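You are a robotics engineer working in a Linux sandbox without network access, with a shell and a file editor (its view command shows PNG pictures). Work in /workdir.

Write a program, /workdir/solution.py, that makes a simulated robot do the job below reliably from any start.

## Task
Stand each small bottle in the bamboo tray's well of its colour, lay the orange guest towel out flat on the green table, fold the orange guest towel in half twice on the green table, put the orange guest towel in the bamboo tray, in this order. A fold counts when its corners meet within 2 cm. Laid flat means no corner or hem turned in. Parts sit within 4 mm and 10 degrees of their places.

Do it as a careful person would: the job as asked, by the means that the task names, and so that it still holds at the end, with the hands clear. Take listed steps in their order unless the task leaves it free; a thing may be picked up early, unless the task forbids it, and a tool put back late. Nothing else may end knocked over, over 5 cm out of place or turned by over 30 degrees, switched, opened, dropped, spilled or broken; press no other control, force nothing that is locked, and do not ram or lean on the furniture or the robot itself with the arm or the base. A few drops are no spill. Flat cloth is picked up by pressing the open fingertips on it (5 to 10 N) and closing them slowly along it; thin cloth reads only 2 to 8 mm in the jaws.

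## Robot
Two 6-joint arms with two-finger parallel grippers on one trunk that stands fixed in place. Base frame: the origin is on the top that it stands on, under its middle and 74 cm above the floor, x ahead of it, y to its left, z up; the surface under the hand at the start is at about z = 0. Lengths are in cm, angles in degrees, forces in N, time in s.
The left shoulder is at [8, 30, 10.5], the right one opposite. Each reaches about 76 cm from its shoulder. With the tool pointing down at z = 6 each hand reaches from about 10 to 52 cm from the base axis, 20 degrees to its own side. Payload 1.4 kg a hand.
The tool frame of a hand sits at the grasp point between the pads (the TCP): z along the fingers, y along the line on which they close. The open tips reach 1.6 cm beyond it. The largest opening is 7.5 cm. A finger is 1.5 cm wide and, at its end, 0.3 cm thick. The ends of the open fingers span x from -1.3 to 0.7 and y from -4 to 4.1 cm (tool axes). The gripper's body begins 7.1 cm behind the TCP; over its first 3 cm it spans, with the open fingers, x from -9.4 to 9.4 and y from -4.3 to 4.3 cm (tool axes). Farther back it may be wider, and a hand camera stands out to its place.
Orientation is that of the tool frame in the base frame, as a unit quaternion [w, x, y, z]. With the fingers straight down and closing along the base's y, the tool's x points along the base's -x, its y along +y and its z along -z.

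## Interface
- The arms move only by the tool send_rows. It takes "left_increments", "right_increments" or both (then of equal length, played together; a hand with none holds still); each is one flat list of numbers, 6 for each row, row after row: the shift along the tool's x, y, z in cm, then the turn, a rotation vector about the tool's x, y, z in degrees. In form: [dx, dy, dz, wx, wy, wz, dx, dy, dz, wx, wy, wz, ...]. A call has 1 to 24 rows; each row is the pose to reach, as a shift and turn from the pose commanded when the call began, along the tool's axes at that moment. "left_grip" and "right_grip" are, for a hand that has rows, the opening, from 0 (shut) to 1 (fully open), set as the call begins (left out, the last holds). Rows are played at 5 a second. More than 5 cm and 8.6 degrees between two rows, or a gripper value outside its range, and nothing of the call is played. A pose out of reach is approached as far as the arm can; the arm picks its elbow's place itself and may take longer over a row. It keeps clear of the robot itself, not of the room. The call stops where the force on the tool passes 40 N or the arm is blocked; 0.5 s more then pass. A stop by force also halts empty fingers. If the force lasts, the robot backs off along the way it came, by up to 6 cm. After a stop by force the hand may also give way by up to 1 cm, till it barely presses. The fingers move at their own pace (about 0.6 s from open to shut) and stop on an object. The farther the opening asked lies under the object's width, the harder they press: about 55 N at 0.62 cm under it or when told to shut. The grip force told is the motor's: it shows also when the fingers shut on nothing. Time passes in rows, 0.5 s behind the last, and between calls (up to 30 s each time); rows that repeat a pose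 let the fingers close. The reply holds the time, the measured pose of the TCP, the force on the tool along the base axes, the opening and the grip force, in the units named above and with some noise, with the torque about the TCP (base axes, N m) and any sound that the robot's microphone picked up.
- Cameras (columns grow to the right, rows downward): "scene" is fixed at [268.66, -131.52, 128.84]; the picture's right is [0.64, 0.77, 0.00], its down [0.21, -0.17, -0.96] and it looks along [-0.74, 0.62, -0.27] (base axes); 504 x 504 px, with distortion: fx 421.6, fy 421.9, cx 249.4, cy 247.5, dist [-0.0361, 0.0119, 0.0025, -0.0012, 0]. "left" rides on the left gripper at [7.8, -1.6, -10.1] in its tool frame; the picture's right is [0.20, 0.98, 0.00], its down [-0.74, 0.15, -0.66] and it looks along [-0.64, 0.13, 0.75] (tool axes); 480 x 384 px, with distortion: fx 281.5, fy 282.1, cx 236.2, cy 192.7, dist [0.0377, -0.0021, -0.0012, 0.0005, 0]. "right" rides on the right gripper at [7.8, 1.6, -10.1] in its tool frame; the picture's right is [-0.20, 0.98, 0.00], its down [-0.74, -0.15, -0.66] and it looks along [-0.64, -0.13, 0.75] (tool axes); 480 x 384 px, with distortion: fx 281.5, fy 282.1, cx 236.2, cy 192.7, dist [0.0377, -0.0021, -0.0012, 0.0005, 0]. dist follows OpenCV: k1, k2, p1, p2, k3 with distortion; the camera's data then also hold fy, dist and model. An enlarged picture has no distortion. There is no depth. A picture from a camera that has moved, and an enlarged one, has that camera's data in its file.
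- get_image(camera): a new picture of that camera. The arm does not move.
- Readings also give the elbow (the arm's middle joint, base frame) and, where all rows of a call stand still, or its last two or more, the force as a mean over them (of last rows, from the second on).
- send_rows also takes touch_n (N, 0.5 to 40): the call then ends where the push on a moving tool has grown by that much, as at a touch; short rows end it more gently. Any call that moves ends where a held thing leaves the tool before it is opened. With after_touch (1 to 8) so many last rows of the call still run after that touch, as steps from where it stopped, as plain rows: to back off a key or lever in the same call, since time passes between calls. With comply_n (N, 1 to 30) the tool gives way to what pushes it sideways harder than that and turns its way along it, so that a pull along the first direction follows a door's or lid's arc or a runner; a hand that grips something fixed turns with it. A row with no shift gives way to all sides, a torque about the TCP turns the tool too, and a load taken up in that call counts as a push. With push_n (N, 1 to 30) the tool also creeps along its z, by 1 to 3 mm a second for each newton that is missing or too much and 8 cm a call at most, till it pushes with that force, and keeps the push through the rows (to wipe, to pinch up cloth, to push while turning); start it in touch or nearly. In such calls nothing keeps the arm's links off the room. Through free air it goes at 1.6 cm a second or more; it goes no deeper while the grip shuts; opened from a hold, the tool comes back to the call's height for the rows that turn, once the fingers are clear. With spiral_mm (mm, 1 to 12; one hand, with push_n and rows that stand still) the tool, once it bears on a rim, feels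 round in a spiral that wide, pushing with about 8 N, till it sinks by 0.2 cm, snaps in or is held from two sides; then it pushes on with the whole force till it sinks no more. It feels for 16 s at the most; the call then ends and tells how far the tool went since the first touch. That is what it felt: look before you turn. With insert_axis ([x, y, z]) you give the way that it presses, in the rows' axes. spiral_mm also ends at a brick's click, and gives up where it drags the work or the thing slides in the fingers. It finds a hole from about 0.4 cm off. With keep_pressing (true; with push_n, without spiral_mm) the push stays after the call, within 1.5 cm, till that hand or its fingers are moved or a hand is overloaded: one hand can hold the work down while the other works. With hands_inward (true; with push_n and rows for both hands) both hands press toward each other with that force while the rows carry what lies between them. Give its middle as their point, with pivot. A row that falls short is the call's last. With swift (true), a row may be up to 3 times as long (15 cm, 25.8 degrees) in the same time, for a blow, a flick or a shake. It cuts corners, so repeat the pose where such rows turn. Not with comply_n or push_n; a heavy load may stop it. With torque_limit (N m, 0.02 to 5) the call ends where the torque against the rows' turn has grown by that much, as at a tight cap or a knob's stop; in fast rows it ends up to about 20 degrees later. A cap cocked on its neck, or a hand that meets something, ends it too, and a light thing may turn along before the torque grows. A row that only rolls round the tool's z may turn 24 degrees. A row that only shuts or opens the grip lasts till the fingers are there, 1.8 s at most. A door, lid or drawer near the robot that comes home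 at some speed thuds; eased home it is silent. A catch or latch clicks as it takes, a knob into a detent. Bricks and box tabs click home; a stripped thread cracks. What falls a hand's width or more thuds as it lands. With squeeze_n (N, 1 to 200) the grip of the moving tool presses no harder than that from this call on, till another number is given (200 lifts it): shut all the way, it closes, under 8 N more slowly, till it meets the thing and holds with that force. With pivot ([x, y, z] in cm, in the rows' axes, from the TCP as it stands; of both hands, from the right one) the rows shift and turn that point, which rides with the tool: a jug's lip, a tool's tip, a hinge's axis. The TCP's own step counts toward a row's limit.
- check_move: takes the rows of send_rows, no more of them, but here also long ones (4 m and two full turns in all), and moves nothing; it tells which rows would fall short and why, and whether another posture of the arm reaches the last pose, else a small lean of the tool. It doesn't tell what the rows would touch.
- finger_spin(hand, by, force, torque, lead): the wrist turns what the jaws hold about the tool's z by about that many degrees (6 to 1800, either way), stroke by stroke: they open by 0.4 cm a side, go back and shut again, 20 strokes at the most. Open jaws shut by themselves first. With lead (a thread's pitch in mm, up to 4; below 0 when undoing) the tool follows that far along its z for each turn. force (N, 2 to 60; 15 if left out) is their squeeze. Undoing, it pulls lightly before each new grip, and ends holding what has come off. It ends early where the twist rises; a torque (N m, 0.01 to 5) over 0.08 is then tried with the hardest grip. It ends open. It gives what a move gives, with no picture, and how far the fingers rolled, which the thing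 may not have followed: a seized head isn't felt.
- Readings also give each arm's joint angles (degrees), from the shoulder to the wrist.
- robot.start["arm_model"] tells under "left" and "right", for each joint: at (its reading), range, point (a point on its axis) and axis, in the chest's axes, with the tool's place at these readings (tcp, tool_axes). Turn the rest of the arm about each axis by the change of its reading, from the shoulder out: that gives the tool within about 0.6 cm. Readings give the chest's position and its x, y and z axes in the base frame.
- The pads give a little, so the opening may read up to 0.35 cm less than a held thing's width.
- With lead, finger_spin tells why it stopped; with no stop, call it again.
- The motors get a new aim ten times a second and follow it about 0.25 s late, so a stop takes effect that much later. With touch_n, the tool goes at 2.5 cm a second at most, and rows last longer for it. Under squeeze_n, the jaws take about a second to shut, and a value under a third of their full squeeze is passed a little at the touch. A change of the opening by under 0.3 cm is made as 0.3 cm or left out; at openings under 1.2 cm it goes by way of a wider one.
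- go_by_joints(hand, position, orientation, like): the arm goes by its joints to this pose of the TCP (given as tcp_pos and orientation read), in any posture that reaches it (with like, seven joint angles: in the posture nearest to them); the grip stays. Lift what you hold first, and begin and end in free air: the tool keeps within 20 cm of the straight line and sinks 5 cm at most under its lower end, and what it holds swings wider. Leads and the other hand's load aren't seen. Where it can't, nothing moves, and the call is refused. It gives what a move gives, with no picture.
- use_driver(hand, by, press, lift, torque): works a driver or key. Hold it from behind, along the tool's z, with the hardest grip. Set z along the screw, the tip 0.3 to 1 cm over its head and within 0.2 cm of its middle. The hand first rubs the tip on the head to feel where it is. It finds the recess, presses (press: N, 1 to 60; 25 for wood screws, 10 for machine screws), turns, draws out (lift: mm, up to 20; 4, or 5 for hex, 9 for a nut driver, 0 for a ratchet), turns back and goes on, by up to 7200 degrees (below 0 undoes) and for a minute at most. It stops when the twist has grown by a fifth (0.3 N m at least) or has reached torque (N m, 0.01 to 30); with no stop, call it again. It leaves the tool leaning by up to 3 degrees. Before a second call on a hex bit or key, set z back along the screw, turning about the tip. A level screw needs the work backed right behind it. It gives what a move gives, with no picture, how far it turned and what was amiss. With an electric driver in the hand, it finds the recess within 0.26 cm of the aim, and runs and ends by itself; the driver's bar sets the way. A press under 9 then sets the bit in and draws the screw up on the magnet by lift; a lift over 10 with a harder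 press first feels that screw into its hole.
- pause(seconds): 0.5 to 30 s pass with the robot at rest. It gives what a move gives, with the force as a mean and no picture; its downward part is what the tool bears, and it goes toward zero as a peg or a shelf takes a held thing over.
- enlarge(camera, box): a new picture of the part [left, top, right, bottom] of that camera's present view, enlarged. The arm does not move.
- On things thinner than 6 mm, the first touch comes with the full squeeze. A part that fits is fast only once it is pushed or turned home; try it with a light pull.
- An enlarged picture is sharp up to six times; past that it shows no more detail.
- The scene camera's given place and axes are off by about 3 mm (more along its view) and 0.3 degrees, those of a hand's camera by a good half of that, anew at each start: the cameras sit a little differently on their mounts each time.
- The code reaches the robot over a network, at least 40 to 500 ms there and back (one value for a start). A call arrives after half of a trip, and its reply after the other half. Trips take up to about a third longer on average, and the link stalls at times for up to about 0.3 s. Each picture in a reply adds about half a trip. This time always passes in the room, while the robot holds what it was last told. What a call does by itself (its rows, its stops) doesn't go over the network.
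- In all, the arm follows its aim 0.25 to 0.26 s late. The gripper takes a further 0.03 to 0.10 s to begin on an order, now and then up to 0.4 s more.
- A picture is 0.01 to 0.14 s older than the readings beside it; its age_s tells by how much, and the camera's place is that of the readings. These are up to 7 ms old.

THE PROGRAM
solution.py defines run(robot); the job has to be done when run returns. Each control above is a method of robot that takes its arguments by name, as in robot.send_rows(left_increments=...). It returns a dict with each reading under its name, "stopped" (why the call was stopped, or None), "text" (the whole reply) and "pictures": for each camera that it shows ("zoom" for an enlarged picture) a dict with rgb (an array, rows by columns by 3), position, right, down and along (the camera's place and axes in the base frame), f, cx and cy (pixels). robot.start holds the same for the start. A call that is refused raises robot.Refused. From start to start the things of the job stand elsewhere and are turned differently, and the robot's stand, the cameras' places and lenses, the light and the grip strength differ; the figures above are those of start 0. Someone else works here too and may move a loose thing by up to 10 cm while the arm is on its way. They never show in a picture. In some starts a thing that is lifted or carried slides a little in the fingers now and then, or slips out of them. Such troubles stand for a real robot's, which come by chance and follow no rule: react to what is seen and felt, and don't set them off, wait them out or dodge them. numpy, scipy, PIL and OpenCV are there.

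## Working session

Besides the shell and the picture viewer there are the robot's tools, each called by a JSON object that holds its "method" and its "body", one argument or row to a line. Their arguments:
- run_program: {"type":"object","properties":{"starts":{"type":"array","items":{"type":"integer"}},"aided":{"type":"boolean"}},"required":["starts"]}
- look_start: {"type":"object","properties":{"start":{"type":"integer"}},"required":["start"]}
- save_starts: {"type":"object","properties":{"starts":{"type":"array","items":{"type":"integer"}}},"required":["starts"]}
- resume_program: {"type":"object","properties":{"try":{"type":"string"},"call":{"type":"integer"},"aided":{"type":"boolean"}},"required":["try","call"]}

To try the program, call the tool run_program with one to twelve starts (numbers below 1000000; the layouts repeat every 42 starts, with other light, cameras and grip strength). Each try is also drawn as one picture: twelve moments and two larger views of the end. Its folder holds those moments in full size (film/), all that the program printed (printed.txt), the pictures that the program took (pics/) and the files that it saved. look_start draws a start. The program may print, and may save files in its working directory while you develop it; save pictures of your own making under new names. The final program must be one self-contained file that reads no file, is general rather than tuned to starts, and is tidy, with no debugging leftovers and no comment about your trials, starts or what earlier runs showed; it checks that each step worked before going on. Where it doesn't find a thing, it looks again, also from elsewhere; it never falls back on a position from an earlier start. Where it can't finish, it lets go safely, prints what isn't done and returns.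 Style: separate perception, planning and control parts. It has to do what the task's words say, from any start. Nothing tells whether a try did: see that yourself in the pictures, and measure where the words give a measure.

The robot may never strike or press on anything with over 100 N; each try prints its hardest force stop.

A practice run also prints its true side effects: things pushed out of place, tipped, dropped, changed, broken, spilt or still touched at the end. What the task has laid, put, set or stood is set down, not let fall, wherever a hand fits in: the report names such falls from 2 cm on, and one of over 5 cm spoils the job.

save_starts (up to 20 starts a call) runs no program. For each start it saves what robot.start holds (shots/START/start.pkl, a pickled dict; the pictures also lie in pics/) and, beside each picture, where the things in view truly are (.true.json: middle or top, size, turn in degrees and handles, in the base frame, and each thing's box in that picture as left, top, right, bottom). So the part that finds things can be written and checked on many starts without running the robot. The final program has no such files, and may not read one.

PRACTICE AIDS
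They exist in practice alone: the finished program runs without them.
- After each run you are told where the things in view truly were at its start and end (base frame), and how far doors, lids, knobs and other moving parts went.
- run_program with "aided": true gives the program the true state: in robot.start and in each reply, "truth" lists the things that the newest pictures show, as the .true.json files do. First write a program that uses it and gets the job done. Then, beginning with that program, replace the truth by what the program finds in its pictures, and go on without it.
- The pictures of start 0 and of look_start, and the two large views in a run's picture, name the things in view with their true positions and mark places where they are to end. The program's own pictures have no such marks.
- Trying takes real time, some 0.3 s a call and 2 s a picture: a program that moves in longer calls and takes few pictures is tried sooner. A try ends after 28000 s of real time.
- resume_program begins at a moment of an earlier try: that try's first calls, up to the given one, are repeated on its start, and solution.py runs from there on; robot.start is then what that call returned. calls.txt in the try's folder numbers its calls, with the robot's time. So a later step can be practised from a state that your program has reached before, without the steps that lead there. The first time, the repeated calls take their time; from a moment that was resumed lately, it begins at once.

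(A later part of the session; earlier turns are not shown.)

{"method": "run_program", "body": {
  "starts": [47,48,51,52,54,55,57,60,61,63,74,70],
  "aided": true
}}

```text
start 47: the program ran to its end; ended at 1608 s after 775 calls; force stops 0; side effects: none; picture: runs/054_start47/film.png
truly, at the start (base frame, cm): bamboo tray middle [31.9, 34.9, 1.3], turned 97.0 degrees; small hand cream bottle middle [34.5, -22.4, 4.3], turned 108.0 degrees; small bath foam bottle middle [45.2, -25.6, 4.3], turned 108.0 degrees; small shower gel bottle middle [40.4, -20.6, 4.3], turned 108.0 degrees; small sun lotion bottle middle [33.4, -29.3, 4.3], turned 108.0 degrees; small pillow mist bottle middle [39.3, -27.4, 4.3], turned 108.0 degrees; orange guest towel middle [40.5, 2.6, 2.0], its own corners [[37.7, -6.3, 0.3], [45.3, 5.7, 0.3], [49.2, 10.9, 2.8], [32.4, -5.0, 0.3]], 27% lying open; green table top [28.0, 5.0, 0.0], turned 90.0 degrees; bamboo tray top [34.6, 35.2, 0.6], turned 97.0 degrees; small grey tray middle [38.4, -24.5, 0.7], turned 108.0 degrees; sugar lumps carton middle [25.4, 43.9, -25.0], turned 90.0 degrees
truly, at the end (base frame, cm): bamboo tray middle [31.9, 34.9, 1.3], turned 96.0 degrees; small hand cream bottle middle [19.3, 25.3, 4.5], turned 164.0 degrees; small bath foam bottle middle [18.8, 29.3, 4.5], turned -173.0 degrees; small shower gel bottle middle [18.3, 33.5, 4.5], turned 125.0 degrees; small sun lotion bottle middle [17.7, 37.4, 4.5], turned -6.0 degrees; small pillow mist bottle middle [17.2, 41.4, 4.5], turned -99.0 degrees; orange guest towel middle [35.5, 35.9, 1.8], its own corners [[45.9, 29.9, 0.9], [45.6, 28.6, 1.4], [45.9, 28.6, 1.9], [45.2, 30.4, 2.9]], 27% lying open; green table top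 [28.0, 5.0, 0.0], turned 90.0 degrees; small grey tray middle [38.4, -24.5, 0.7], turned 108.0 degrees; sugar lumps carton middle [25.4, 43.9, -25.0], turned 90.0 degrees; butter shortbread carton middle [17.8, 43.9, -25.0], turned 90.0 degrees
STOPPED 133 stopped in row 8 (left hand): the held thing left the tool; the commanded pose is now the 
Trying again: the purple bottle did not get there.
Trying again: the blue bottle has slid too far in the jaws.
bottles done 419 880.9
site [35.5  1.5] 0
  c2+1 c3+1 w 0.36 0.43 span 31.6 n516 t1072 S0>0 0.68
  c3+1 c0+2 w 0.2 0.3 span 21.1 n560 t1170 S0>0 0.78
  c2+2 c1+1 w 0.26 0.26 span 25.3 n599 t1259 S0>1 1.0 sz [43.4 27.5] rag 0.3
  fold 7 w 0.26 0.26  n653 t1366 S1>2 0.53 sz [21.1 28.3] rag 0.8 at [38. -3.] 2 off (-0.6 -1.9) (0.5 -1.9) d 2.0
w 0.79  n678 t1416 S2>2 0.52 sz [21.5 28.5] rag 0.7 at [30. -1.] 27 off (-0.4 -1.9) (0.2 -1.7) d 2.0
  fold 0 w 0.4 0.49  n725 t1500 S2>3 0.28 sz [22.  14.8] rag 0.8 at [34. -7.] 27 off (-0.5 -1.8) (-0.0 -1.8) (-0.9 0.1) d 2.1
w 0.86  n762 t1577 S3>4 0.27 sz [22.4 14.8] rag 1.0 at [35. 35.] -0 off (-0.3 -1.3) (0.0 -1.3) (-0.7 0.5) d 1.9
DONE 775 1607.7

start 48: the program ran to its end; ended at 1468 s after 763 calls; force stops 0; side effects: none; picture: runs/054_start48/film.png
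truly, at the start (base frame, cm): bamboo tray middle [36.8, 32.6, 1.3], turned 80.0 degrees; small hand cream bottle middle [38.3, -31.6, 4.3], turned 111.0 degrees; small bath foam bottle middle [49.3, -34.0, 4.3], turned 111.0 degrees; small shower gel bottle middle [44.1, -29.4, 4.3], turned 111.0 degrees; small sun lotion bottle middle [37.7, -38.5, 4.3], turned 111.0 degrees; small pillow mist bottle middle [43.5, -36.3, 4.3], turned 111.0 degrees; orange guest towel middle [40.5, -7.4, 2.0], its own corners [[37.7, -16.3, 0.3], [45.3, -4.3, 0.3], [49.2, 0.9, 2.8], [32.4, -15.0, 0.3]], 27% lying open; green table top [28.0, -5.0, 0.0], turned 90.0 degrees; bamboo tray top [39.5, 32.1, 0.6], turned 80.0 degrees; small grey tray middle [42.3, -33.4, 0.7], turned 111.0 degrees; sugar lumps carton middle [25.4, 33.9, -25.0], turned 90.0 degrees; butter shortbread carton middle [17.8, 33.9, -25.0], turned 90.0 degrees
truly, at the end (base frame, cm): bamboo tray middle [36.8, 32.6, 1.3], turned 80.0 degrees; small hand cream bottle middle [21.9, 26.9, 4.5], turned -174.0 degrees; small bath foam bottle middle [22.7, 31.0, 4.5], turned -179.0 degrees; small shower gel bottle middle [23.3, 34.9, 4.5], turned -2.0 degrees; small sun lotion bottle middle [24.0, 38.9, 4.5], turned -24.0 degrees; small pillow mist bottle middle [24.5, 43.1, 4.5], turned -75.0 degrees; orange guest towel middle [40.5, 32.4, 1.8], its own corners [[49.5, 24.0, 1.3], [49.6, 24.9, 0.9], [50.3, 26.5, 2.8], [49.7, 23.5, 1.9]], 26% lying open; green table top [28.0, -5.0, 0.0], turned 90.0 degrees; small grey tray middle [42.3, -33.4, 0.7], turned 111.0 degrees; sugar lumps carton middle [25.4, 33.9, -25.0], turned 90.0 degrees; butter shortbread carton middle [17.8, 33.9, -25.0], turned 90.0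 degrees
bottles done 283 572.2
site [34.5  0. ] 0
  c2+1 c0+6 w 0.17 0.25 span 31.7 n387 t752 S0>0 0.4
  c3+7 c1+6 w 0.0 0.42 Trying again: the pinch did not take the towel.
 n414 t807 S0>0 0.41
  SHAKE  c3+3 w 0.0 STOPPED 421 stopped in row 4 (right hand): the held thing left the tool; the commanded pose is now the
Trying again: the pinch did not take the towel.
 n436 t848 S0>0 0.41
  SHAKE  c3+3 w 0.0 STOPPED 443 stopped in row 4 (right hand): the held thing left the tool; the commanded pose is now the
Trying again: the pinch did not take the towel.
 n467 t902 S0>0 0.41
  SHAKE  c1+3 w 0.34  n492 t956 S0>0 0.36
  c2+9 c3+1 w 0.56 0.28 span 31.4 n541 t1056 S0>0 0.52
  c3+2 c0+1 w 0.25 0.25 span 25.4 n581 t1138 S0>1 1.0 sz [43.5 27.7] rag 0.4
  fold 5 w 0.25 0.25  n610 t1205 S1>2 0.52 sz [21.3 28.2] rag 0.8 at [40.  1.] 3 off (-0.1 -1.5) (0.5 -2.2) d 2.3
w 0.7  n635 t1249 S2>2 0.52 sz [21.3 28.4] rag 0.5 at [33.  1.] 31 off (-0.2 -1.4) (0.5 -2.2) d 2.3
  fold 0 w 0.0 0.39 Trying again: the pinch did not take the towel.
 n675 t1318 S2>2 0.52 sz [21.5 27.9] rag 0.5 at [33.  0.] 32 off (-0.6 27.7) (-0.2 -1.4) (-0.1 25.4) d 29.1
  fold 0 w 0.42 0.42  n714 t1381 S2>3 0.28 sz [22.  14.7] rag 0.5 at [37. -6.] 31 off (-0.1 -1.3) (0.2 -1.9) (-0.1 0.6) d 2.5
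w 0.84  n751 t1447 S3>4 0.26 sz [22.1 14.7] rag 1.2 at [40. 32.] -9 off (0.0 -0.9) (0.3 -1.4) (0.4 1.7) d 3.1
DONE 763 1467.8

start 51: the program ran to its end; ended at 1307 s after 632 calls; force stops 0; side effects: none; picture: runs/054_start51/film.png
truly, at the start (base frame, cm): bamboo tray middle [31.1, 35.1, 1.3], turned 87.0 degrees; small hand cream bottle middle [34.0, -29.3, 4.3], turned 82.0 degrees; small bath foam bottle middle [42.3, -36.8, 4.3], turned 82.0 degrees; small shower gel bottle middle [40.1, -30.2, 4.3], turned 82.0 degrees; small pillow mist bottle middle [36.1, -35.9, 4.3], turned 82.0 degrees; orange guest towel middle [40.5, -7.4, 2.0], its own corners [[37.7, -16.3, 0.3], [45.3, -4.3, 0.3], [49.2, 0.9, 2.8], [32.4, -15.0, 0.3]], 27% lying open; green table top [28.0, -5.0, 0.0], turned 90.0 degrees; bamboo tray top [33.8, 35.0, 0.6], turned 87.0 degrees; small grey tray middle [36.6, -32.8, 0.7], turned 82.0 degrees; sugar lumps carton middle [25.4, 33.9, -25.0], turned 90.0 degrees; butter shortbread carton middle [17.8, 33.9, -25.0], turned 90.0 degrees
truly, at the end (base frame, cm): bamboo tray middle [31.2, 35.1, 1.3], turned 87.0 degrees; small hand cream bottle middle [16.9, 27.7, 4.5], turned 147.0 degrees; small bath foam bottle middle [17.2, 31.8, 4.5], turned 150.0 degrees; small shower gel bottle middle [17.4, 35.8, 4.5], turned -99.0 degrees; small sun lotion bottle middle [17.7, 39.9, 4.5], turned -16.0 degrees; small pillow mist bottle middle [17.8, 44.0, 4.5], turned -95.0 degrees; orange guest towel middle [35.1, 35.3, 1.8], its own corners [[45.2, 29.2, 1.4], [45.8, 30.2, 0.9], [45.6, 30.5, 3.4], [45.9, 28.4, 1.5]], 27% lying open; green table top [28.0, -5.0, 0.0], turned 90.0 degrees; small grey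 tray middle [36.6, -32.8, 0.7], turned 82.0 degrees; sugar lumps carton middle [25.4, 33.9, -25.0], turned 90.0 degrees; butter shortbread carton middle [17.8, 33.9, -25.0], turned 90.0 degrees
STOPPED 226 stopped in row 10 (left hand): the held thing left the tool; the commanded pose is now the
Trying again: the green bottle did not get there.
bottles done 351 749.0
site [34.5  0. ] 0
  c2+6 c3+7 w 0.52 0.32 span 30.9 n454 t952 S0>0 0.6
  c3+1 c0+1 w 0.23 0.26 span 25.3 n495 t1039 S0>1 1.0 sz [43.8 27.8] rag 0.5
  fold 6 w 0.29 0.23  n523 t1103 S1>2 0.53 sz [21.6 28.6] rag 0.7 at [40. -0.] 4 off (-0.7 -1.5) (-0.2 -2.9) d 2.9
w 0.78  n548 t1153 S2>2 0.53 sz [21.3 28.4] rag 0.9 at [34. -0.] 29 off (-0.7 -1.4) (-0.1 -2.8) d 2.8
  fold 0 w 0.52 0.41  n585 t1219 S2>3 0.28 sz [22.  14.6] rag 0.5 at [38. -6.] 25 off (-0.7 -1.5) (-0.2 -2.4) (-0.6 -1.4) d 2.4
w 0.93  n621 t1289 S3>4 0.27 sz [22.7 15.4] rag 1.0 at [35. 36.] 3 off (-0.6 -1.0) (0.0 -1.8) (-0.2 0.3) d 2.1
DONE 632 1307.0

start 52: the program ran to its end; ended at 1147 s after 607 calls; force stops 0; side effects: none; picture: runs/054_start52/film.png
truly, at the start (base frame, cm): bamboo tray middle [35.6, 24.4, 1.3], turned 83.0 degrees; small hand cream bottle middle [40.5, -29.8, 4.3], turned 98.0 degrees; small bath foam bottle middle [50.6, -34.6, 4.3], turned 98.0 degrees; small shower gel bottle middle [46.6, -28.9, 4.3], turned 98.0 degrees; small sun lotion bottle middle [38.3, -36.4, 4.3], turned 98.0 degrees; small pillow mist bottle middle [44.4, -35.5, 4.3], turned 98.0 degrees; orange guest towel middle [40.5, -7.4, 2.0], its own corners [[37.7, -16.3, 0.3], [45.3, -4.3, 0.3], [49.2, 0.9, 2.8], [32.4, -15.0, 0.3]], 27% lying open; green table top [28.0, -5.0, 0.0], turned 90.0 degrees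; bamboo tray top [38.3, 24.0, 0.6], turned 83.0 degrees; small grey tray middle [44.0, -32.4, 0.7], turned 98.0 degrees
truly, at the end (base frame, cm): bamboo tray middle [35.6, 24.4, 1.3], turned 83.0 degrees; small hand cream bottle middle [20.8, 18.0, 4.5], turned 167.0 degrees; small bath foam bottle middle [21.4, 22.1, 4.5], turned 168.0 degrees; small shower gel bottle middle [22.0, 26.1, 4.5], turned 107.0 degrees; small sun lotion bottle middle [22.5, 30.1, 4.5], turned -166.0 degrees; small pillow mist bottle middle [22.9, 34.2, 4.5], turned -152.0 degrees; orange guest towel middle [39.4, 25.1, 1.9], its own corners [[49.8, 19.0, 1.0], [48.8, 18.2, 1.3], [48.2, 16.8, 1.6], [49.7, 18.5, 3.2]], 25% lying open; green table top [28.0, -5.0, 0.0], turned 90.0 degrees; bamboo tray top [38.3, 24.0, 0.6], turned 83.0 degrees; small grey tray middle [44.0, -32.4, 0.7], turned 98.0 degrees
bottles done 284 550.5
site [37.  -5.5] 0
  c2+1 c3+1 w 0.55 0.41 span 31.5 n384 t730 S0>0 0.81
  c3+3 c0+3 w 0.26 0.33 span 18.3 n424 t808 S0>0 0.77
  c2+2 c1+2 w 0.26 0.26 span 24.2 n464 t883 S0>1 0.99 sz [42.9 27.3] rag 0.7
  fold 12 w 0.22 0.26  n495 t948 S1>2 0.52 sz [21.3 28.3] rag 0.7 at [ 34. -10.] -1 off (-0.9 -1.4) (-0.3 -1.5) d 1.7
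w 0.44  n520 t992 S2>2 0.52 sz [21.6 27.9] rag 0.8 at [ 29. -10.] 20 off (-0.9 -1.4) (0.8 1.2) d 1.6
  fold 0 w 0.44 0.78  n557 t1053 S2>3 0.28 sz [22.1 14.6] rag 1.7 at [ 33. -16.] 16 off (-0.9 -1.4) (-1.3 -3.2) (-0.1 -1.3) d 3.4
w 0.85  n595 t1128 S3>4 0.25 sz [22.  14.6] rag 1.7 at [39. 25.] -4 off (-0.9 -0.9) (-1.4 -2.3) (-0.1 -0.5) d 2.7
DONE 607 1147.0

start 54: the program ran to its end; ended at 3319 s after 1838 calls; force stops 0; side effects: none; picture: runs/054_start54/film.png
truly, at the start (base frame, cm): bamboo tray middle [30.0, 35.8, 1.3], turned 85.0 degrees; small hand cream bottle middle [38.5, -31.7, 4.3], turned 82.0 degrees; small bath foam bottle middle [46.8, -39.1, 4.3], turned 82.0 degrees; small shower gel bottle middle [44.7, -32.6, 4.3], turned 82.0 degrees; small sun lotion bottle middle [34.6, -37.3, 4.3], turned 82.0 degrees; small pillow mist bottle middle [40.7, -38.2, 4.3], turned 82.0 degrees; orange guest towel middle [40.5, -7.4, 2.0], its own corners [[37.7, -16.3, 0.3], [45.3, -4.3, 0.3], [49.2, 0.9, 2.8], [32.4, -15.0, 0.3]], 27% lying open; bamboo tray top [32.7, 35.5, 0.6], turned 85.0 degrees; small grey tray middle [41.1, -35.2, 0.7], turned 82.0 degrees; sugar lumps carton middle [25.4, 33.9, -25.0], turned 90.0 degrees
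truly, at the end (base frame, cm): bamboo tray middle [30.0, 35.8, 1.3], turned 85.0 degrees; small hand cream bottle middle [15.6, 28.9, 4.5], turned 139.0 degrees; small bath foam bottle middle [15.8, 32.9, 4.5], turned -77.0 degrees; small shower gel bottle middle [16.2, 36.9, 4.5], turned -110.0 degrees; small sun lotion bottle middle [16.5, 40.9, 4.5], turned -20.0 degrees; small pillow mist bottle middle [16.9, 45.2, 4.5], turned -104.0 degrees; orange guest towel middle [33.9, 36.1, 1.8], its own corners [[44.0, 29.4, 1.5], [44.4, 29.9, 0.9], [45.0, 32.8, 2.7], [44.4, 30.2, 1.8]], 26% lying open; green table top [28.0, -5.0, 0.0], turned 90.0 degrees; bamboo tray top [32.7, 35.5, 0.6], turned 85.0 degrees; small grey tray middle [41.1, -35.2, 0.7], turned 82.0 degrees; sugar lumps carton middle [25.4, 33.9, -25.0], turned 90.0 degrees; butter shortbread carton middle [17.8, 33.9, -25.0], turned 90.0 degrees
Trying again: the pink bottle has slid too far in the jaws.
Trying again: the pink bottle does not go into its well.
Trying again: the pink bottle does not go into its well.
Trying again: the pink bottle does not go into its well.
Trying again: the pink bottle does not go into its well.
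STOPPED 561 stopped in row 8 (left hand): the held thing left the tool; the commanded pose is now the 
Trying again: the pink bottle did not get there.
STOPPED 629 stopped in row 5 (left hand): the held thing left the tool; the commanded pose is now the 
Trying again: the pink bottle did not get there.
Trying again: the pink bottle does not go into its well.
Trying again: the pink bottle does not go into its well.
Trying again: the pink bottle does not go into its well.
Trying again: the pink bottle does not go into its well.
Trying again: the pink bottle does not go into its well.
Trying again: the pink bottle does not go into its well.
Trying again: the pink bottle does not go into its well.
Trying again: the pink bottle does not go into its well.
Trying again: the pink bottle does not go into its well.
Trying again: the pink bottle does not go into its well.
Trying again: the pink bottle does not go into its well.
bottles done 1551 2826.2
site [38.   4.5] 0
  c2+6 c3+1 w 0.49 0.38 span 31.5 n1653 t2992 S0>0 0.76
  c3+1 c0+2 w 0.35 0.24 span 25.0 n1696 t3072 S0>1 1.0 sz [43.  27.6] rag 0.5
  fold 11 w 0.27 0.24  n1724 t3130 S1>2 0.53 sz [21.4 28.7] rag 0.5 at [38.  4.] 7 off (-0.8 -1.4) (-0.4 -2.3) d 2.3
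w 0.65  n1749 t3172 S2>2 0.52 sz [21.3 28.3] rag 0.6 at [30.  4.] 34 off (-0.8 -1.4) (-1.0 -2.2) d 2.4
  fold 0 STOPPED 1759 stopped in row 3 (left hand): the held thing left the tool; the commanded pose is now the 
w 0.41 0.38  n1789 t3235 S2>3 0.28 sz [22.7 14.5] rag 1.1 at [35. -1.] 29 off (-0.5 -0.9) (-0.3 -1.3) (0.4 1.6) d 3.0
w 0.92  n1826 t3300 S3>4 0.26 sz [21.9 14.6] rag 1.8 at [34. 36.] 3 off (-0.4 -0.5) (0.0 0.3) (0.8 2.9) d 3.5
DONE 1838 3318.6

start 55: the program ran to its end; ended at 1228 s after 617 calls; force stops 0; side effects: none; picture: runs/054_start55/film.png
truly, at the start (base frame, cm): bamboo tray middle [38.1, 24.5, 1.3], turned 72.0 degrees; small hand cream bottle middle [39.1, -36.8, 4.3], turned 109.0 degrees; small bath foam bottle middle [50.0, -39.6, 4.3], turned 109.0 degrees; small shower gel bottle middle [45.0, -34.7, 4.3], turned 109.0 degrees; small sun lotion bottle middle [38.3, -43.7, 4.3], turned 109.0 degrees; small pillow mist bottle middle [44.1, -41.6, 4.3], turned 109.0 degrees; orange guest towel middle [40.5, -7.4, 2.0], its own corners [[37.7, -16.3, 0.3], [45.3, -4.3, 0.3], [49.2, 0.9, 2.8], [32.4, -15.0, 0.3]], 27% lying open; green table top [28.0, -5.0, 0.0], turned 90.0 degrees; bamboo tray top [40.7, 23.7, 0.6], turned 72.0 degrees; small grey tray middle [43.1, -38.7, 0.7], turned 109.0 degrees
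truly, at the end (base frame, cm): bamboo tray middle [38.1, 24.5, 1.3], turned 72.0 degrees; small hand cream bottle middle [22.6, 21.0, 4.5], turned 173.0 degrees; small bath foam bottle middle [23.7, 24.8, 4.5], turned 175.0 degrees; small shower gel bottle middle [24.9, 28.8, 4.5], turned -19.0 degrees; small sun lotion bottle middle [26.1, 32.5, 4.5], turned -30.0 degrees; small pillow mist bottle middle [27.5, 36.4, 4.5], turned -137.0 degrees; orange guest towel middle [41.9, 23.9, 1.8], its own corners [[49.5, 14.2, 1.4], [49.6, 14.7, 0.9], [50.3, 16.9, 2.8], [49.5, 13.7, 1.9]], 27% lying open; green table top [28.0, -5.0, 0.0], turned 90.0 degrees; bamboo tray top [40.7, 23.7, 0.6], turned 72.0 degrees; small grey tray middle [43.1, -38.7, 0.7], turned 109.0 degrees
bottles done 287 586.2
site [38.  -7.5] 0
  c2+6 c3+1 w 0.42 0.41 span 31.6 n392 t776 S0>0 0.73
  c2+6 c1+0 w 0.34 0.25 span 20.6 n427 t853 S0>0 0.77
  c3+1 c0+2 w 0.22 0.25 span 26.5 n471 t940 S0>1 1.0 sz [43.4 27.8] rag 0.5
  fold 12 w 0.24 0.24  n502 t1006 S1>2 0.52 sz [21.4 28.4] rag 0.4 at [36. -8.] 3 off (-0.2 -1.5) (0.2 -2.0) d 2.0
w 0.7  n527 t1053 S2>2 0.52 sz [21.5 28.2] rag 0.7 at [32. -8.] 24 off (-0.2 -1.4) (0.2 -2.0) d 2.0
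  fold 0 w 0.48 0.41  n565 t1116 S2>3 0.28 sz [22.  14.7] rag 0.6 at [ 35. -15.] 23 off (-0.1 -1.2) (0.1 -1.9) (-0.2 1.0) d 2.9
w 0.94  n604 t1200 S3>4 0.27 sz [22.6 15.1] rag 0.6 at [42. 24.] -19 off (0.1 -0.5) (0.2 -1.0) (-0.0 2.3) d 3.3
DONE 617 1227.6

start 57: the program ran to its end; ended at 1070 s after 569 calls; force stops 0; side effects: none; picture: runs/054_start57/film.png
truly, at the start (base frame, cm): bamboo tray middle [34.7, 34.2, 1.3], turned 73.0 degrees; small bath foam bottle middle [48.4, -45.1, 4.3], turned 66.0 degrees; small pillow mist bottle middle [42.8, -42.5, 4.3], turned 66.0 degrees; orange guest towel middle [40.5, -7.4, 2.0], its own corners [[37.7, -16.3, 0.3], [45.3, -4.3, 0.3], [49.2, 0.9, 2.8], [32.4, -15.0, 0.3]], 27% lying open; green table top [28.0, -5.0, 0.0], turned 90.0 degrees; bamboo tray top [37.3, 33.4, 0.6], turned 73.0 degrees; small grey tray middle [44.1, -39.7, 0.7], turned 66.0 degrees; sugar lumps carton middle [25.4, 33.9, -25.0], turned 90.0 degrees; butter shortbread carton middle [17.8, 33.9, -25.0], turned 90.0 degrees
truly, at the end (base frame, cm): bamboo tray middle [34.7, 34.2, 1.3], turned 73.0 degrees; small hand cream bottle middle [19.0, 30.4, 4.5], turned -89.0 degrees; small bath foam bottle middle [20.2, 34.3, 4.5], turned -66.0 degrees; small shower gel bottle middle [21.4, 38.2, 4.5], turned -128.0 degrees; small sun lotion bottle middle [22.7, 42.1, 4.5], turned -26.0 degrees; small pillow mist bottle middle [23.8, 46.0, 4.5], turned -105.0 degrees; orange guest towel middle [38.1, 33.5, 1.9], its own corners [[45.4, 24.0, 0.9], [44.5, 23.2, 1.3], [44.4, 23.5, 2.6], [45.6, 24.7, 2.8]], 26% lying open; green table top [28.0, -5.0, 0.0], turned 90.0 degrees; bamboo tray top [37.3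, 33.4, 0.6], turned 73.0 degrees; small grey tray middle [44.1, -39.7, 0.7], turned 66.0 degrees; sugar lumps carton middle [25.4, 33.9, -25.0], turned 90.0 degrees; butter shortbread carton middle [17.8, 33.9, -25.0], turned 90.0 degrees
bottles done 281 553.8
site [34.5  0. ] 0
  c2+1 c3+1 w 0.24 0.42 span 31.5 n381 t736 S0>0 0.74
  c2+1 c1+2 w 0.42 0.24 span 25.1 n423 t813 S0>1 0.99 sz [43.  27.6] rag 0.6
  fold 8 w 0.24 0.24  n451 t871 S1>2 0.53 sz [21.  28.7] rag 0.6 at [37. -5.] -2 off (-0.2 -1.3) (0.1 -1.7) d 1.7
w 0.49  n479 t919 S2>2 0.51 sz [20.7 28.3] rag 0.9 at [30. -4.] 26 off (-0.4 -1.3) (0.1 -1.6) d 1.6
  fold 0 w 0.38 0.45  n517 t979 S2>3 0.28 sz [22.3 14.7] rag 1.4 at [ 33. -10.] 27 off (-0.4 -1.4) (0.2 0.4) (-0.9 -1.0) d 1.8
w 0.88  n557 t1049 S3>4 0.26 sz [24.1 14.7] rag 1.6 at [38. 34.] -21 off (-0.5 -1.1) (-0.7 -0.8) (-0.1 0.7) d 1.9
DONE 569 1070.2

start 60: the program ran to its end; ended at 1292 s after 690 calls; force stops 0; side effects: none; picture: runs/054_start60/film.png
truly, at the start (base frame, cm): bamboo tray middle [35.7, 32.1, 1.3], turned 103.0 degrees; small hand cream bottle middle [38.5, -33.3, 4.3], turned 115.0 degrees; small bath foam bottle middle [49.6, -34.9, 4.3], turned 115.0 degrees; small shower gel bottle middle [44.1, -30.6, 4.3], turned 115.0 degrees; small sun lotion bottle middle [38.3, -40.2, 4.3], turned 115.0 degrees; small pillow mist bottle middle [43.9, -37.6, 4.3], turned 115.0 degrees; orange guest towel middle [40.5, -7.4, 2.0], its own corners [[37.7, -16.3, 0.3], [45.3, -4.3, 0.3], [49.2, 0.9, 2.8], [32.4, -15.0, 0.3]], 27% lying open; green table top [28.0, -5.0, 0.0], turned 90.0 degrees; bamboo tray top [38.3, 32.7, 0.6], turned 103.0 degrees; small grey tray middle [42.6, -34.7, 0.7],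 turned 115.0 degrees; sugar lumps carton middle [25.4, 33.9, -25.0], turned 90.0 degrees; butter shortbread carton middle [17.8, 33.9, -25.0], turned 90.0 degrees
truly, at the end (base frame, cm): bamboo tray middle [35.7, 32.1, 1.3], turned 103.0 degrees; small hand cream bottle middle [24.0, 21.1, 4.5], turned -165.0 degrees; small bath foam bottle middle [23.1, 25.1, 4.5], turned -155.0 degrees; small shower gel bottle middle [22.2, 29.1, 4.5], turned -119.0 degrees; small sun lotion bottle middle [21.3, 33.1, 4.5], turned -135.0 degrees; small pillow mist bottle middle [20.4, 37.1, 4.5], turned -65.0 degrees; orange guest towel middle [39.0, 33.9, 1.9], its own corners [[50.5, 30.1, 0.9], [49.9, 29.4, 1.3], [49.6, 28.1, 1.8], [50.4, 30.1, 2.4]], 26% lying open; green table top [28.0, -5.0, 0.0], turned 90.0 degrees; bamboo tray top [38.3, 32.7, 0.6], turned 103.0 degrees; small grey tray middle [42.6, -34.7, 0.7], turned 115.0 degrees; sugar lumps carton middle [25.4, 33.9, -25.0], turned 90.0 degrees; butter shortbread carton middle [17.8, 33.9, -25.0], turned 90.0 degrees
bottles done 295 572.4
site [34.5  0. ] 0
  c2+6 c3+1 w 0.49 0.41 span 31.5 n401 t755 S0>0 0.72
  c3+3 c0+5 w 0.0 0.23 Trying again: the pinch did not take the towel.
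 n426 t803 S0>0 0.76
  c2+5 c1+0 w 0.29 0.25 span 18.9 n471 t888 S0>0 0.6
  c3+6 c0+1 w 0.27 0.34 span 17.2 n507 t963 S0>0 0.76
  c2+1 c1+1 w 0.25 0.27 span 24.2 n544 t1038 S0>1 1.0 sz [43.4 27.7] rag 0.5
  fold 6 w 0.25 0.23  n572 t1097 S1>2 0.53 sz [21.3 28.4] rag 0.6 at [38. -4.] 2 off (-0.5 -0.8) (-0.4 -1.3) d 1.3
w 0.43  n600 t1145 S2>2 0.52 sz [21.2 28.1] rag 0.7 at [32. -3.] 24 off (-0.6 -0.7) (1.0 0.9) d 1.3
  fold 0 w 0.47 0.5  n641 t1207 S2>3 0.28 sz [22. 15.] rag 1.4 at [35. -9.] 24 off (-0.5 -0.7) (-1.0 -2.3) (0.0 -0.4) d 2.5
w 0.83  n679 t1277 S3>4 0.26 sz [23.  14.8] rag 1.8 at [39. 34.] 11 off (-0.7 -0.6) (-1.3 -1.8) (-0.1 0.0) d 2.2
DONE 690 1291.8

start 61: the program ran to its end; ended at 1586 s after 736 calls; force stops 0; side effects: none; picture: runs/054_start61/film.png
truly, at the start (base frame, cm): bamboo tray middle [30.2, 31.1, 1.3], turned 96.0 degrees; small hand cream bottle middle [41.3, -37.7, 4.3], turned 85.0 degrees; small bath foam bottle middle [50.0, -44.7, 4.3], turned 85.0 degrees; small shower gel bottle middle [47.4, -38.3, 4.3], turned 85.0 degrees; small sun lotion bottle middle [37.6, -43.6, 4.3], turned 85.0 degrees; small pillow mist bottle middle [43.8, -44.2, 4.3], turned 85.0 degrees; orange guest towel middle [40.5, -7.4, 2.0], its own corners [[37.7, -16.3, 0.3], [45.3, -4.3, 0.3], [49.2, 0.9, 2.8], [32.4, -15.0, 0.3]], 27% lying open; green table top [28.0, -5.0, 0.0], turned 90.0 degrees; bamboo tray top [32.8, 31.3, 0.6], turned 96.0 degrees; small grey tray middle [44.1, -41.1, 0.7], turned 85.0 degrees
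truly, at the end (base frame, cm): bamboo tray middle [30.2, 31.1, 1.3], turned 96.0 degrees; small hand cream bottle middle [17.2, 21.6, 4.5], turned 150.0 degrees; small bath foam bottle middle [16.8, 25.7, 4.5], turned 155.0 degrees; small shower gel bottle middle [16.5, 29.8, 4.5], turned -129.0 degrees; small sun lotion bottle middle [16.1, 33.9, 4.5], turned -45.0 degrees; small pillow mist bottle middle [15.7, 37.8, 4.5], turned -108.0 degrees; orange guest towel middle [33.6, 32.2, 1.8], its own corners [[44.2, 26.9, 0.9], [43.3, 25.5, 1.4], [44.1, 25.3, 1.9], [44.3, 27.2, 2.5]], 27% lying open; green table top [28.0, -5.0, 0.0], turned 90.0 degrees; bamboo tray top [32.8, 31.4, 0.6], turned 96.0 degrees; small grey tray middle [44.1, -41.1, 0.7], turned 85.0 degrees
bottles done 300 652.0
site [34.5  0. ] 0
  c2+6 c3+1 w 0.53 0.4 span 31.5 n392 t843 S0>0 0.74
  c2+5 c1+1 w 0.3 0.43 span 19.5 n428 t927 S0>0 0.63
  c3+1 c0+2 w 0.26 0.33 span 24.1 n469 t1019 S0>0 0.99 sz [41.8 27.4] rag 2.4
  c2+1 c1+2 w 0.4 0.46 span 25.5STOPPED 493 stopped in row 9 (left hand): the held thing left the tool; the commanded pose is now the 
Trying again: the towel has slipped from the fingers.
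 n513 t1119 S0>0 0.43
  c3+0 c0+1 w 0.26 0.3 span 25.2STOPPED 538 stopped in row 4 (left hand): the held thing left the tool; the commanded pose is now the 
Trying again: the towel has slipped from the fingers.
 n555 t1207 S0>0 0.59
  c2+1 c1+2 w 0.3 0.26 span 26.8 n596 t1294 S0>1 1.0 sz [43.2 27.8] rag 0.4
  fold 4 w 0.26 0.26  n624 t1361 S1>2 0.53 sz [20.9 28.6] rag 0.5 at [41. -1.] 3 off (-0.8 -1.5) (-0.1 -1.8) d 1.8
w 0.46  n649 t1409 S2>2 0.52 sz [20.9 28.2] rag 0.7 at [34.  1.] 30 off (-0.8 -1.5) (-0.1 1.7) d 1.7
  fold 0 w 0.43 0.43  n688 t1485 S2>3 0.28 sz [22.4 14.4] rag 1.0 at [38. -5.] 26 off (-0.8 -1.5) (-0.1 -1.8) (0.3 0.3) d 2.2
w 0.86  n725 t1566 S3>4 0.27 sz [22.7 14.8] rag 1.0 at [33. 32.] 2 off (-1.0 -1.4) (-0.2 -1.6) (0.1 0.3) d 2.0
DONE 736 1585.7

start 63: the program ran to its end; ended at 1081 s after 569 calls; force stops 0; side effects: none; picture: runs/054_start63/film.png
truly, at the start (base frame, cm): bamboo tray middle [43.4, 29.8, 1.3], turned 95.0 degrees; small hand cream bottle middle [33.5, -31.0, 4.3], turned 90.0 degrees; small bath foam bottle middle [42.8, -37.3, 4.3], turned 90.0 degrees; small shower gel bottle middle [39.7, -31.0, 4.3], turned 90.0 degrees; small sun lotion bottle middle [30.4, -37.2, 4.3], turned 90.0 degrees; small pillow mist bottle middle [36.6, -37.2, 4.3], turned 90.0 degrees; orange guest towel middle [40.5, -7.4, 2.0], its own corners [[37.7, -16.3, 0.3], [45.3, -4.3, 0.3], [49.2, 0.9, 2.8], [32.4, -15.0, 0.3]], 27% lying open; bamboo tray top [46.1, 30.0, 0.6], turned 95.0 degrees; small grey tray middle [36.6, -34.1, 0.7], turned 90.0 degrees
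truly, at the end (base frame, cm): bamboo tray middle [43.4, 29.8, 1.3], turned 95.0 degrees; small hand cream bottle middle [30.6, 20.5, 4.5], turned 169.0 degrees; small bath foam bottle middle [30.0, 24.5, 4.5], turned 174.0 degrees; small shower gel bottle middle [29.7, 28.6, 4.5], turned 129.0 degrees; small sun lotion bottle middle [29.3, 32.7, 4.5], turned -155.0 degrees; small pillow mist bottle middle [28.8, 36.8, 4.5], turned -150.0 degrees; orange guest towel middle [46.8, 30.8, 1.8], its own corners [[57.0, 25.0, 0.9], [56.2, 23.7, 1.2], [57.3, 23.7, 1.7], [57.7, 25.7, 2.5]], 27% lying open; green table top [28.0, -5.0, 0.0], turned 90.0 degrees; bamboo tray top [46.1, 30.0, 0.6], turned 95.0 degrees; small grey tray middle [36.6, -34.1, 0.7], turned 90.0 degrees
truly, parts that move: remote battery cover turns from 0 (shut) to 130 (open) degrees: 0 at the start, 0 to 0 on the way, 0 at the end
bottles done 281 551.9
site [34.5  0. ] 0
  c2+1 c3+1 w 0.24 0.39 span 31.6 n385 t729 S0>0 0.79
  c2+1 c1+2 w 0.24 0.3 span 25.1 n427 t807 S0>1 1.0 sz [43.5 27.8] rag 0.4
  fold 6 w 0.24 0.27  n455 t867 S1>2 0.52 sz [21.1 28.6] rag 0.5 at [38. -4.] 3 off (-0.4 -1.5) (0.0 -1.7) d 1.7
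STOPPED 463 stopped in row 3 (left hand): the held thing left the tool; the commanded pose is now the 
w 0.45  n480 t911 S2>2 0.52 sz [21.4 28.3] rag 0.6 at [31. -3.] 23 off (-0.5 -1.5) (0.1 -1.7) d 1.7
  fold 0 w 0.42 0.36  n517 t971 S2>3 0.28 sz [22.8 15.1] rag 1.3 at [35. -9.] 21 off (-0.4 -1.4) (0.4 -1.4) (0.9 0.7) d 2.5
w 0.87  n556 t1052 S3>4 0.27 sz [22.9 14.9] rag 1.5 at [47. 31.] 1 off (-0.8 -1.3) (0.3 -1.3) (0.7 0.7) d 2.5
DONE 569 1081.0

start 74: the program ran to its end; ended at 2013 s after 905 calls; force stops 0; side effects: none; picture: runs/054_start74/film.png
truly, at the start (base frame, cm): bamboo tray middle [28.9, 11.1, 1.3], turned 83.0 degrees; small hand cream bottle middle [41.3, -43.8, 4.3], turned 66.0 degrees; small bath foam bottle middle [47.2, -53.2, 4.3], turned 66.0 degrees; small shower gel bottle middle [46.9, -46.3, 4.3], turned 66.0 degrees; small sun lotion bottle middle [35.9, -48.1, 4.3], turned 66.0 degrees; small pillow mist bottle middle [41.5, -50.7, 4.3], turned 66.0 degrees; orange guest towel middle [40.5, -17.4, 2.0], its own corners [[37.7, -26.3, 0.3], [45.3, -14.3, 0.3], [49.2, -9.1, 2.8], [32.4, -25.0, 0.3]], 27% lying open; green table top [28.0, -15.0, 0.0], turned 90.0 degrees; bamboo tray top [31.6, 10.7, 0.6], turned 83.0 degrees; small grey tray middle [42.8, -47.9, 0.7], turned 66.0 degrees
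truly, at the end (base frame, cm): bamboo tray middle [28.9, 11.0, 1.3], turned 83.0 degrees; small hand cream bottle middle [14.1, 4.6, 4.5], turned 127.0 degrees; small bath foam bottle middle [14.5, 8.6, 4.5], turned 51.0 degrees; small shower gel bottle middle [15.2, 12.7, 4.5], turned 100.0 degrees; small sun lotion bottle middle [15.6, 16.7, 4.5], turned -178.0 degrees; small pillow mist bottle middle [16.1, 21.0, 4.5], turned -175.0 degrees; orange guest towel middle [30.5, -28.8, 1.2], its own corners [[40.8, -35.7, 0.3], [41.7, -32.3, 2.5], [42.6, -32.9, 0.4], [41.7, -32.4, 0.9]], 28% lying open; green table top [28.0, -15.0, 0.0], turned 90.0 degrees; bamboo tray top [31.5, 10.7, 0.6], turned 83.0 degrees; small grey tray middle [42.8, -47.9, 0.7], turned 66.0 degrees
Trying again: the purple bottle is not where it was.
bottles done 335 774.9
site [ 37.5 -18.5] 12
  c2+4 c3+1 w 0.27 0.42 span 31.5 n434 t1001 S0>0 0.83
  c1+1 c2+6 w 0.23 0.46 span 17.4 n483 t1109 S0>0 0.58
  c0+0 c3+4 w 0.0 0.34 Trying again: the pinch did not take the towel.
 n508 t1166 S0>0 0.58
  c1+1 c2+6 w 0.11 0.36 Trying again: the pinch did not take the towel.
 n539 t1230 S0>0 0.59
  c1+1 c2+5 w 0.25 0.38 span 16.7 n593 t1336 S0>0 0.55
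  SHAKE  c2+4 w 0.36  n627 t1404 S0>0 0.31
  SHAKE  c1+5 w 0.61  n655 t1473 S0>0 0.36
  c2+6 c3+2 w 0.44 0.42 span 31.6 n713 t1598 S0>0 0.55
  c0+1 c3+2 w 0.23 0.38 span 24.6 n756 t1694 S0>1 1.0 sz [43.8 27.2] rag 1.1
  fold 17 w 0.25 0.23  n787 t1771 S1>2 0.52 sz [21.5 28. ] rag 0.6 at [ 29. -23.] 8 off (-0.7 -0.3) (-0.7 -1.4) d 1.6
w 0.44  n812 t1824 S2>2 0.51 sz [21.8 26.9] rag 0.7 at [ 28. -22.] 11 off (-0.9 -0.2) (-1.4 -0.8) d 1.6
  fold 0 w 0.29 0.4 Trying again: the pinch did not take the towel.
 n855 t1911 S2>2 0.51 sz [21.2 27.3] rag 0.8 at [ 28. -22.] 12 off (0.6 -27.0) (-0.2 -26.8) (-0.9 0.2) d 27.2
  fold 0 w 0.38 0.42  n904 t2012 S2>3 0.28 sz [22.7 15. ] rag 1.5 at [ 30. -29.] 9 off (2.2 2.5) (1.4 3.1) (1.4 3.2) d 3.5
FAILED 905 Setback('the towel does not come to lie as it should') ['run:2653', 'run:2210']

start 70: the program ran to its end; ended at 1632 s after 898 calls; force stops 0; side effects: none; picture: runs/054_start70/film.png
truly, at the start (base frame, cm): bamboo tray middle [34.2, 24.4, 1.3], turned 92.0 degrees; small hand cream bottle middle [27.9, -31.2, 4.3], turned 111.0 degrees; small bath foam bottle middle [38.8, -33.6, 4.3], turned 111.0 degrees; small shower gel bottle middle [33.7, -28.9, 4.3], turned 111.0 degrees; small sun lotion bottle middle [27.3, -38.1, 4.3], turned 111.0 degrees; small pillow mist bottle middle [33.0, -35.8, 4.3], turned 111.0 degrees; orange guest towel middle [30.5, -7.4, 2.0], its own corners [[27.7, -16.3, 0.3], [35.3, -4.3, 0.3], [39.2, 0.9, 2.8], [22.4, -15.0, 0.3]], 27% lying open; green table top [18.0, -5.0, 0.0], turned 90.0 degrees; bamboo tray top [36.9, 24.5, 0.6], turned 92.0 degrees; small grey tray middle [31.9, -32.9, 0.7], turned 111.0 degrees
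truly, at the end (base frame, cm): bamboo tray middle [34.2, 24.4, 1.3], turned 92.0 degrees; small hand cream bottle middle [20.7, 15.8, 4.5], turned -169.0 degrees; small bath foam bottle middle [20.5, 19.8, 4.5], turned -164.0 degrees; small shower gel bottle middle [20.4, 23.8, 4.5], turned -103.0 degrees; small sun lotion bottle middle [20.2, 28.1, 4.5], turned -8.0 degrees; small pillow mist bottle middle [20.1, 32.1, 4.5], turned -90.0 degrees; orange guest towel middle [38.0, 24.9, 1.8], its own corners [[48.7, 19.3, 0.9], [48.1, 18.1, 1.4], [48.0, 17.8, 2.1], [47.8, 19.4, 2.7]], 26% lying open; green table top [18.0, -5.0, 0.0], turned 90.0 degrees; bamboo tray top [36.9, 24.5, 0.6], turned 92.0 degrees; small grey tray middle [31.9, -32.9, 0.7], turned 111.0 degrees
STOPPED 148 stopped in row 9 (right hand): the held thing left the tool; the commanded pose is now the
Trying again: the yellow bottle did not get there.
Trying again: the yellow bottle is not where it was.
Trying again: the yellow bottle is not where it was.
bottles done 505 930.6
site [32.5 -2. ] 0
  c2+1 c3+1 w 0.24 0.45 span 31.7 n608 t1102 S0>0 0.82
  SHAKE  c1+5 w 0.0 Trying again: the pinch did not take the towel.
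 n630 t1139 S0>0 0.82
w 0.0 Trying again: the pinch did not take the towel.
 n655 t1182 S0>0 0.81
  SHAKE  c2+4 w 0.0 Trying again: the pinch did not take the towel.
 n677 t1224 S0>0 0.83
w 0.59  DRAW True n707 t1280 S0>0 0.55
  c2+1 c1+1 w 0.26 0.26 span 25.0 n755 t1365 S0>1 1.0 sz [43.6 27.8] rag 0.5
  fold 6 w 0.24 0.24  n784 t1424 S1>2 0.51 sz [21.3 28.6] rag 0.5 at [36. -7.] -1 off (-0.6 -1.1) (0.2 -1.7) d 1.7
w 0.62  n809 t1466 S2>2 0.52 sz [21.5 28. ] rag 0.8 at [30. -7.] 25 off (-0.8 -1.2) (0.2 -1.6) d 1.7
  fold 0 w 0.45 0.34  n846 t1534 S2>3 0.28 sz [22.1 15. ] rag 1.1 at [ 34. -14.] 20 off (-0.7 -1.2) (-0.8 -1.7) (-0.5 0.4) d 2.1
w 0.87  n885 t1607 S3>4 0.26 sz [22.9 15.3] rag 1.4 at [38. 25.] 1 off (-0.6 -1.2) (-0.7 -1.5) (-0.9 0.1) d 1.7
DONE 898 1632.4
```

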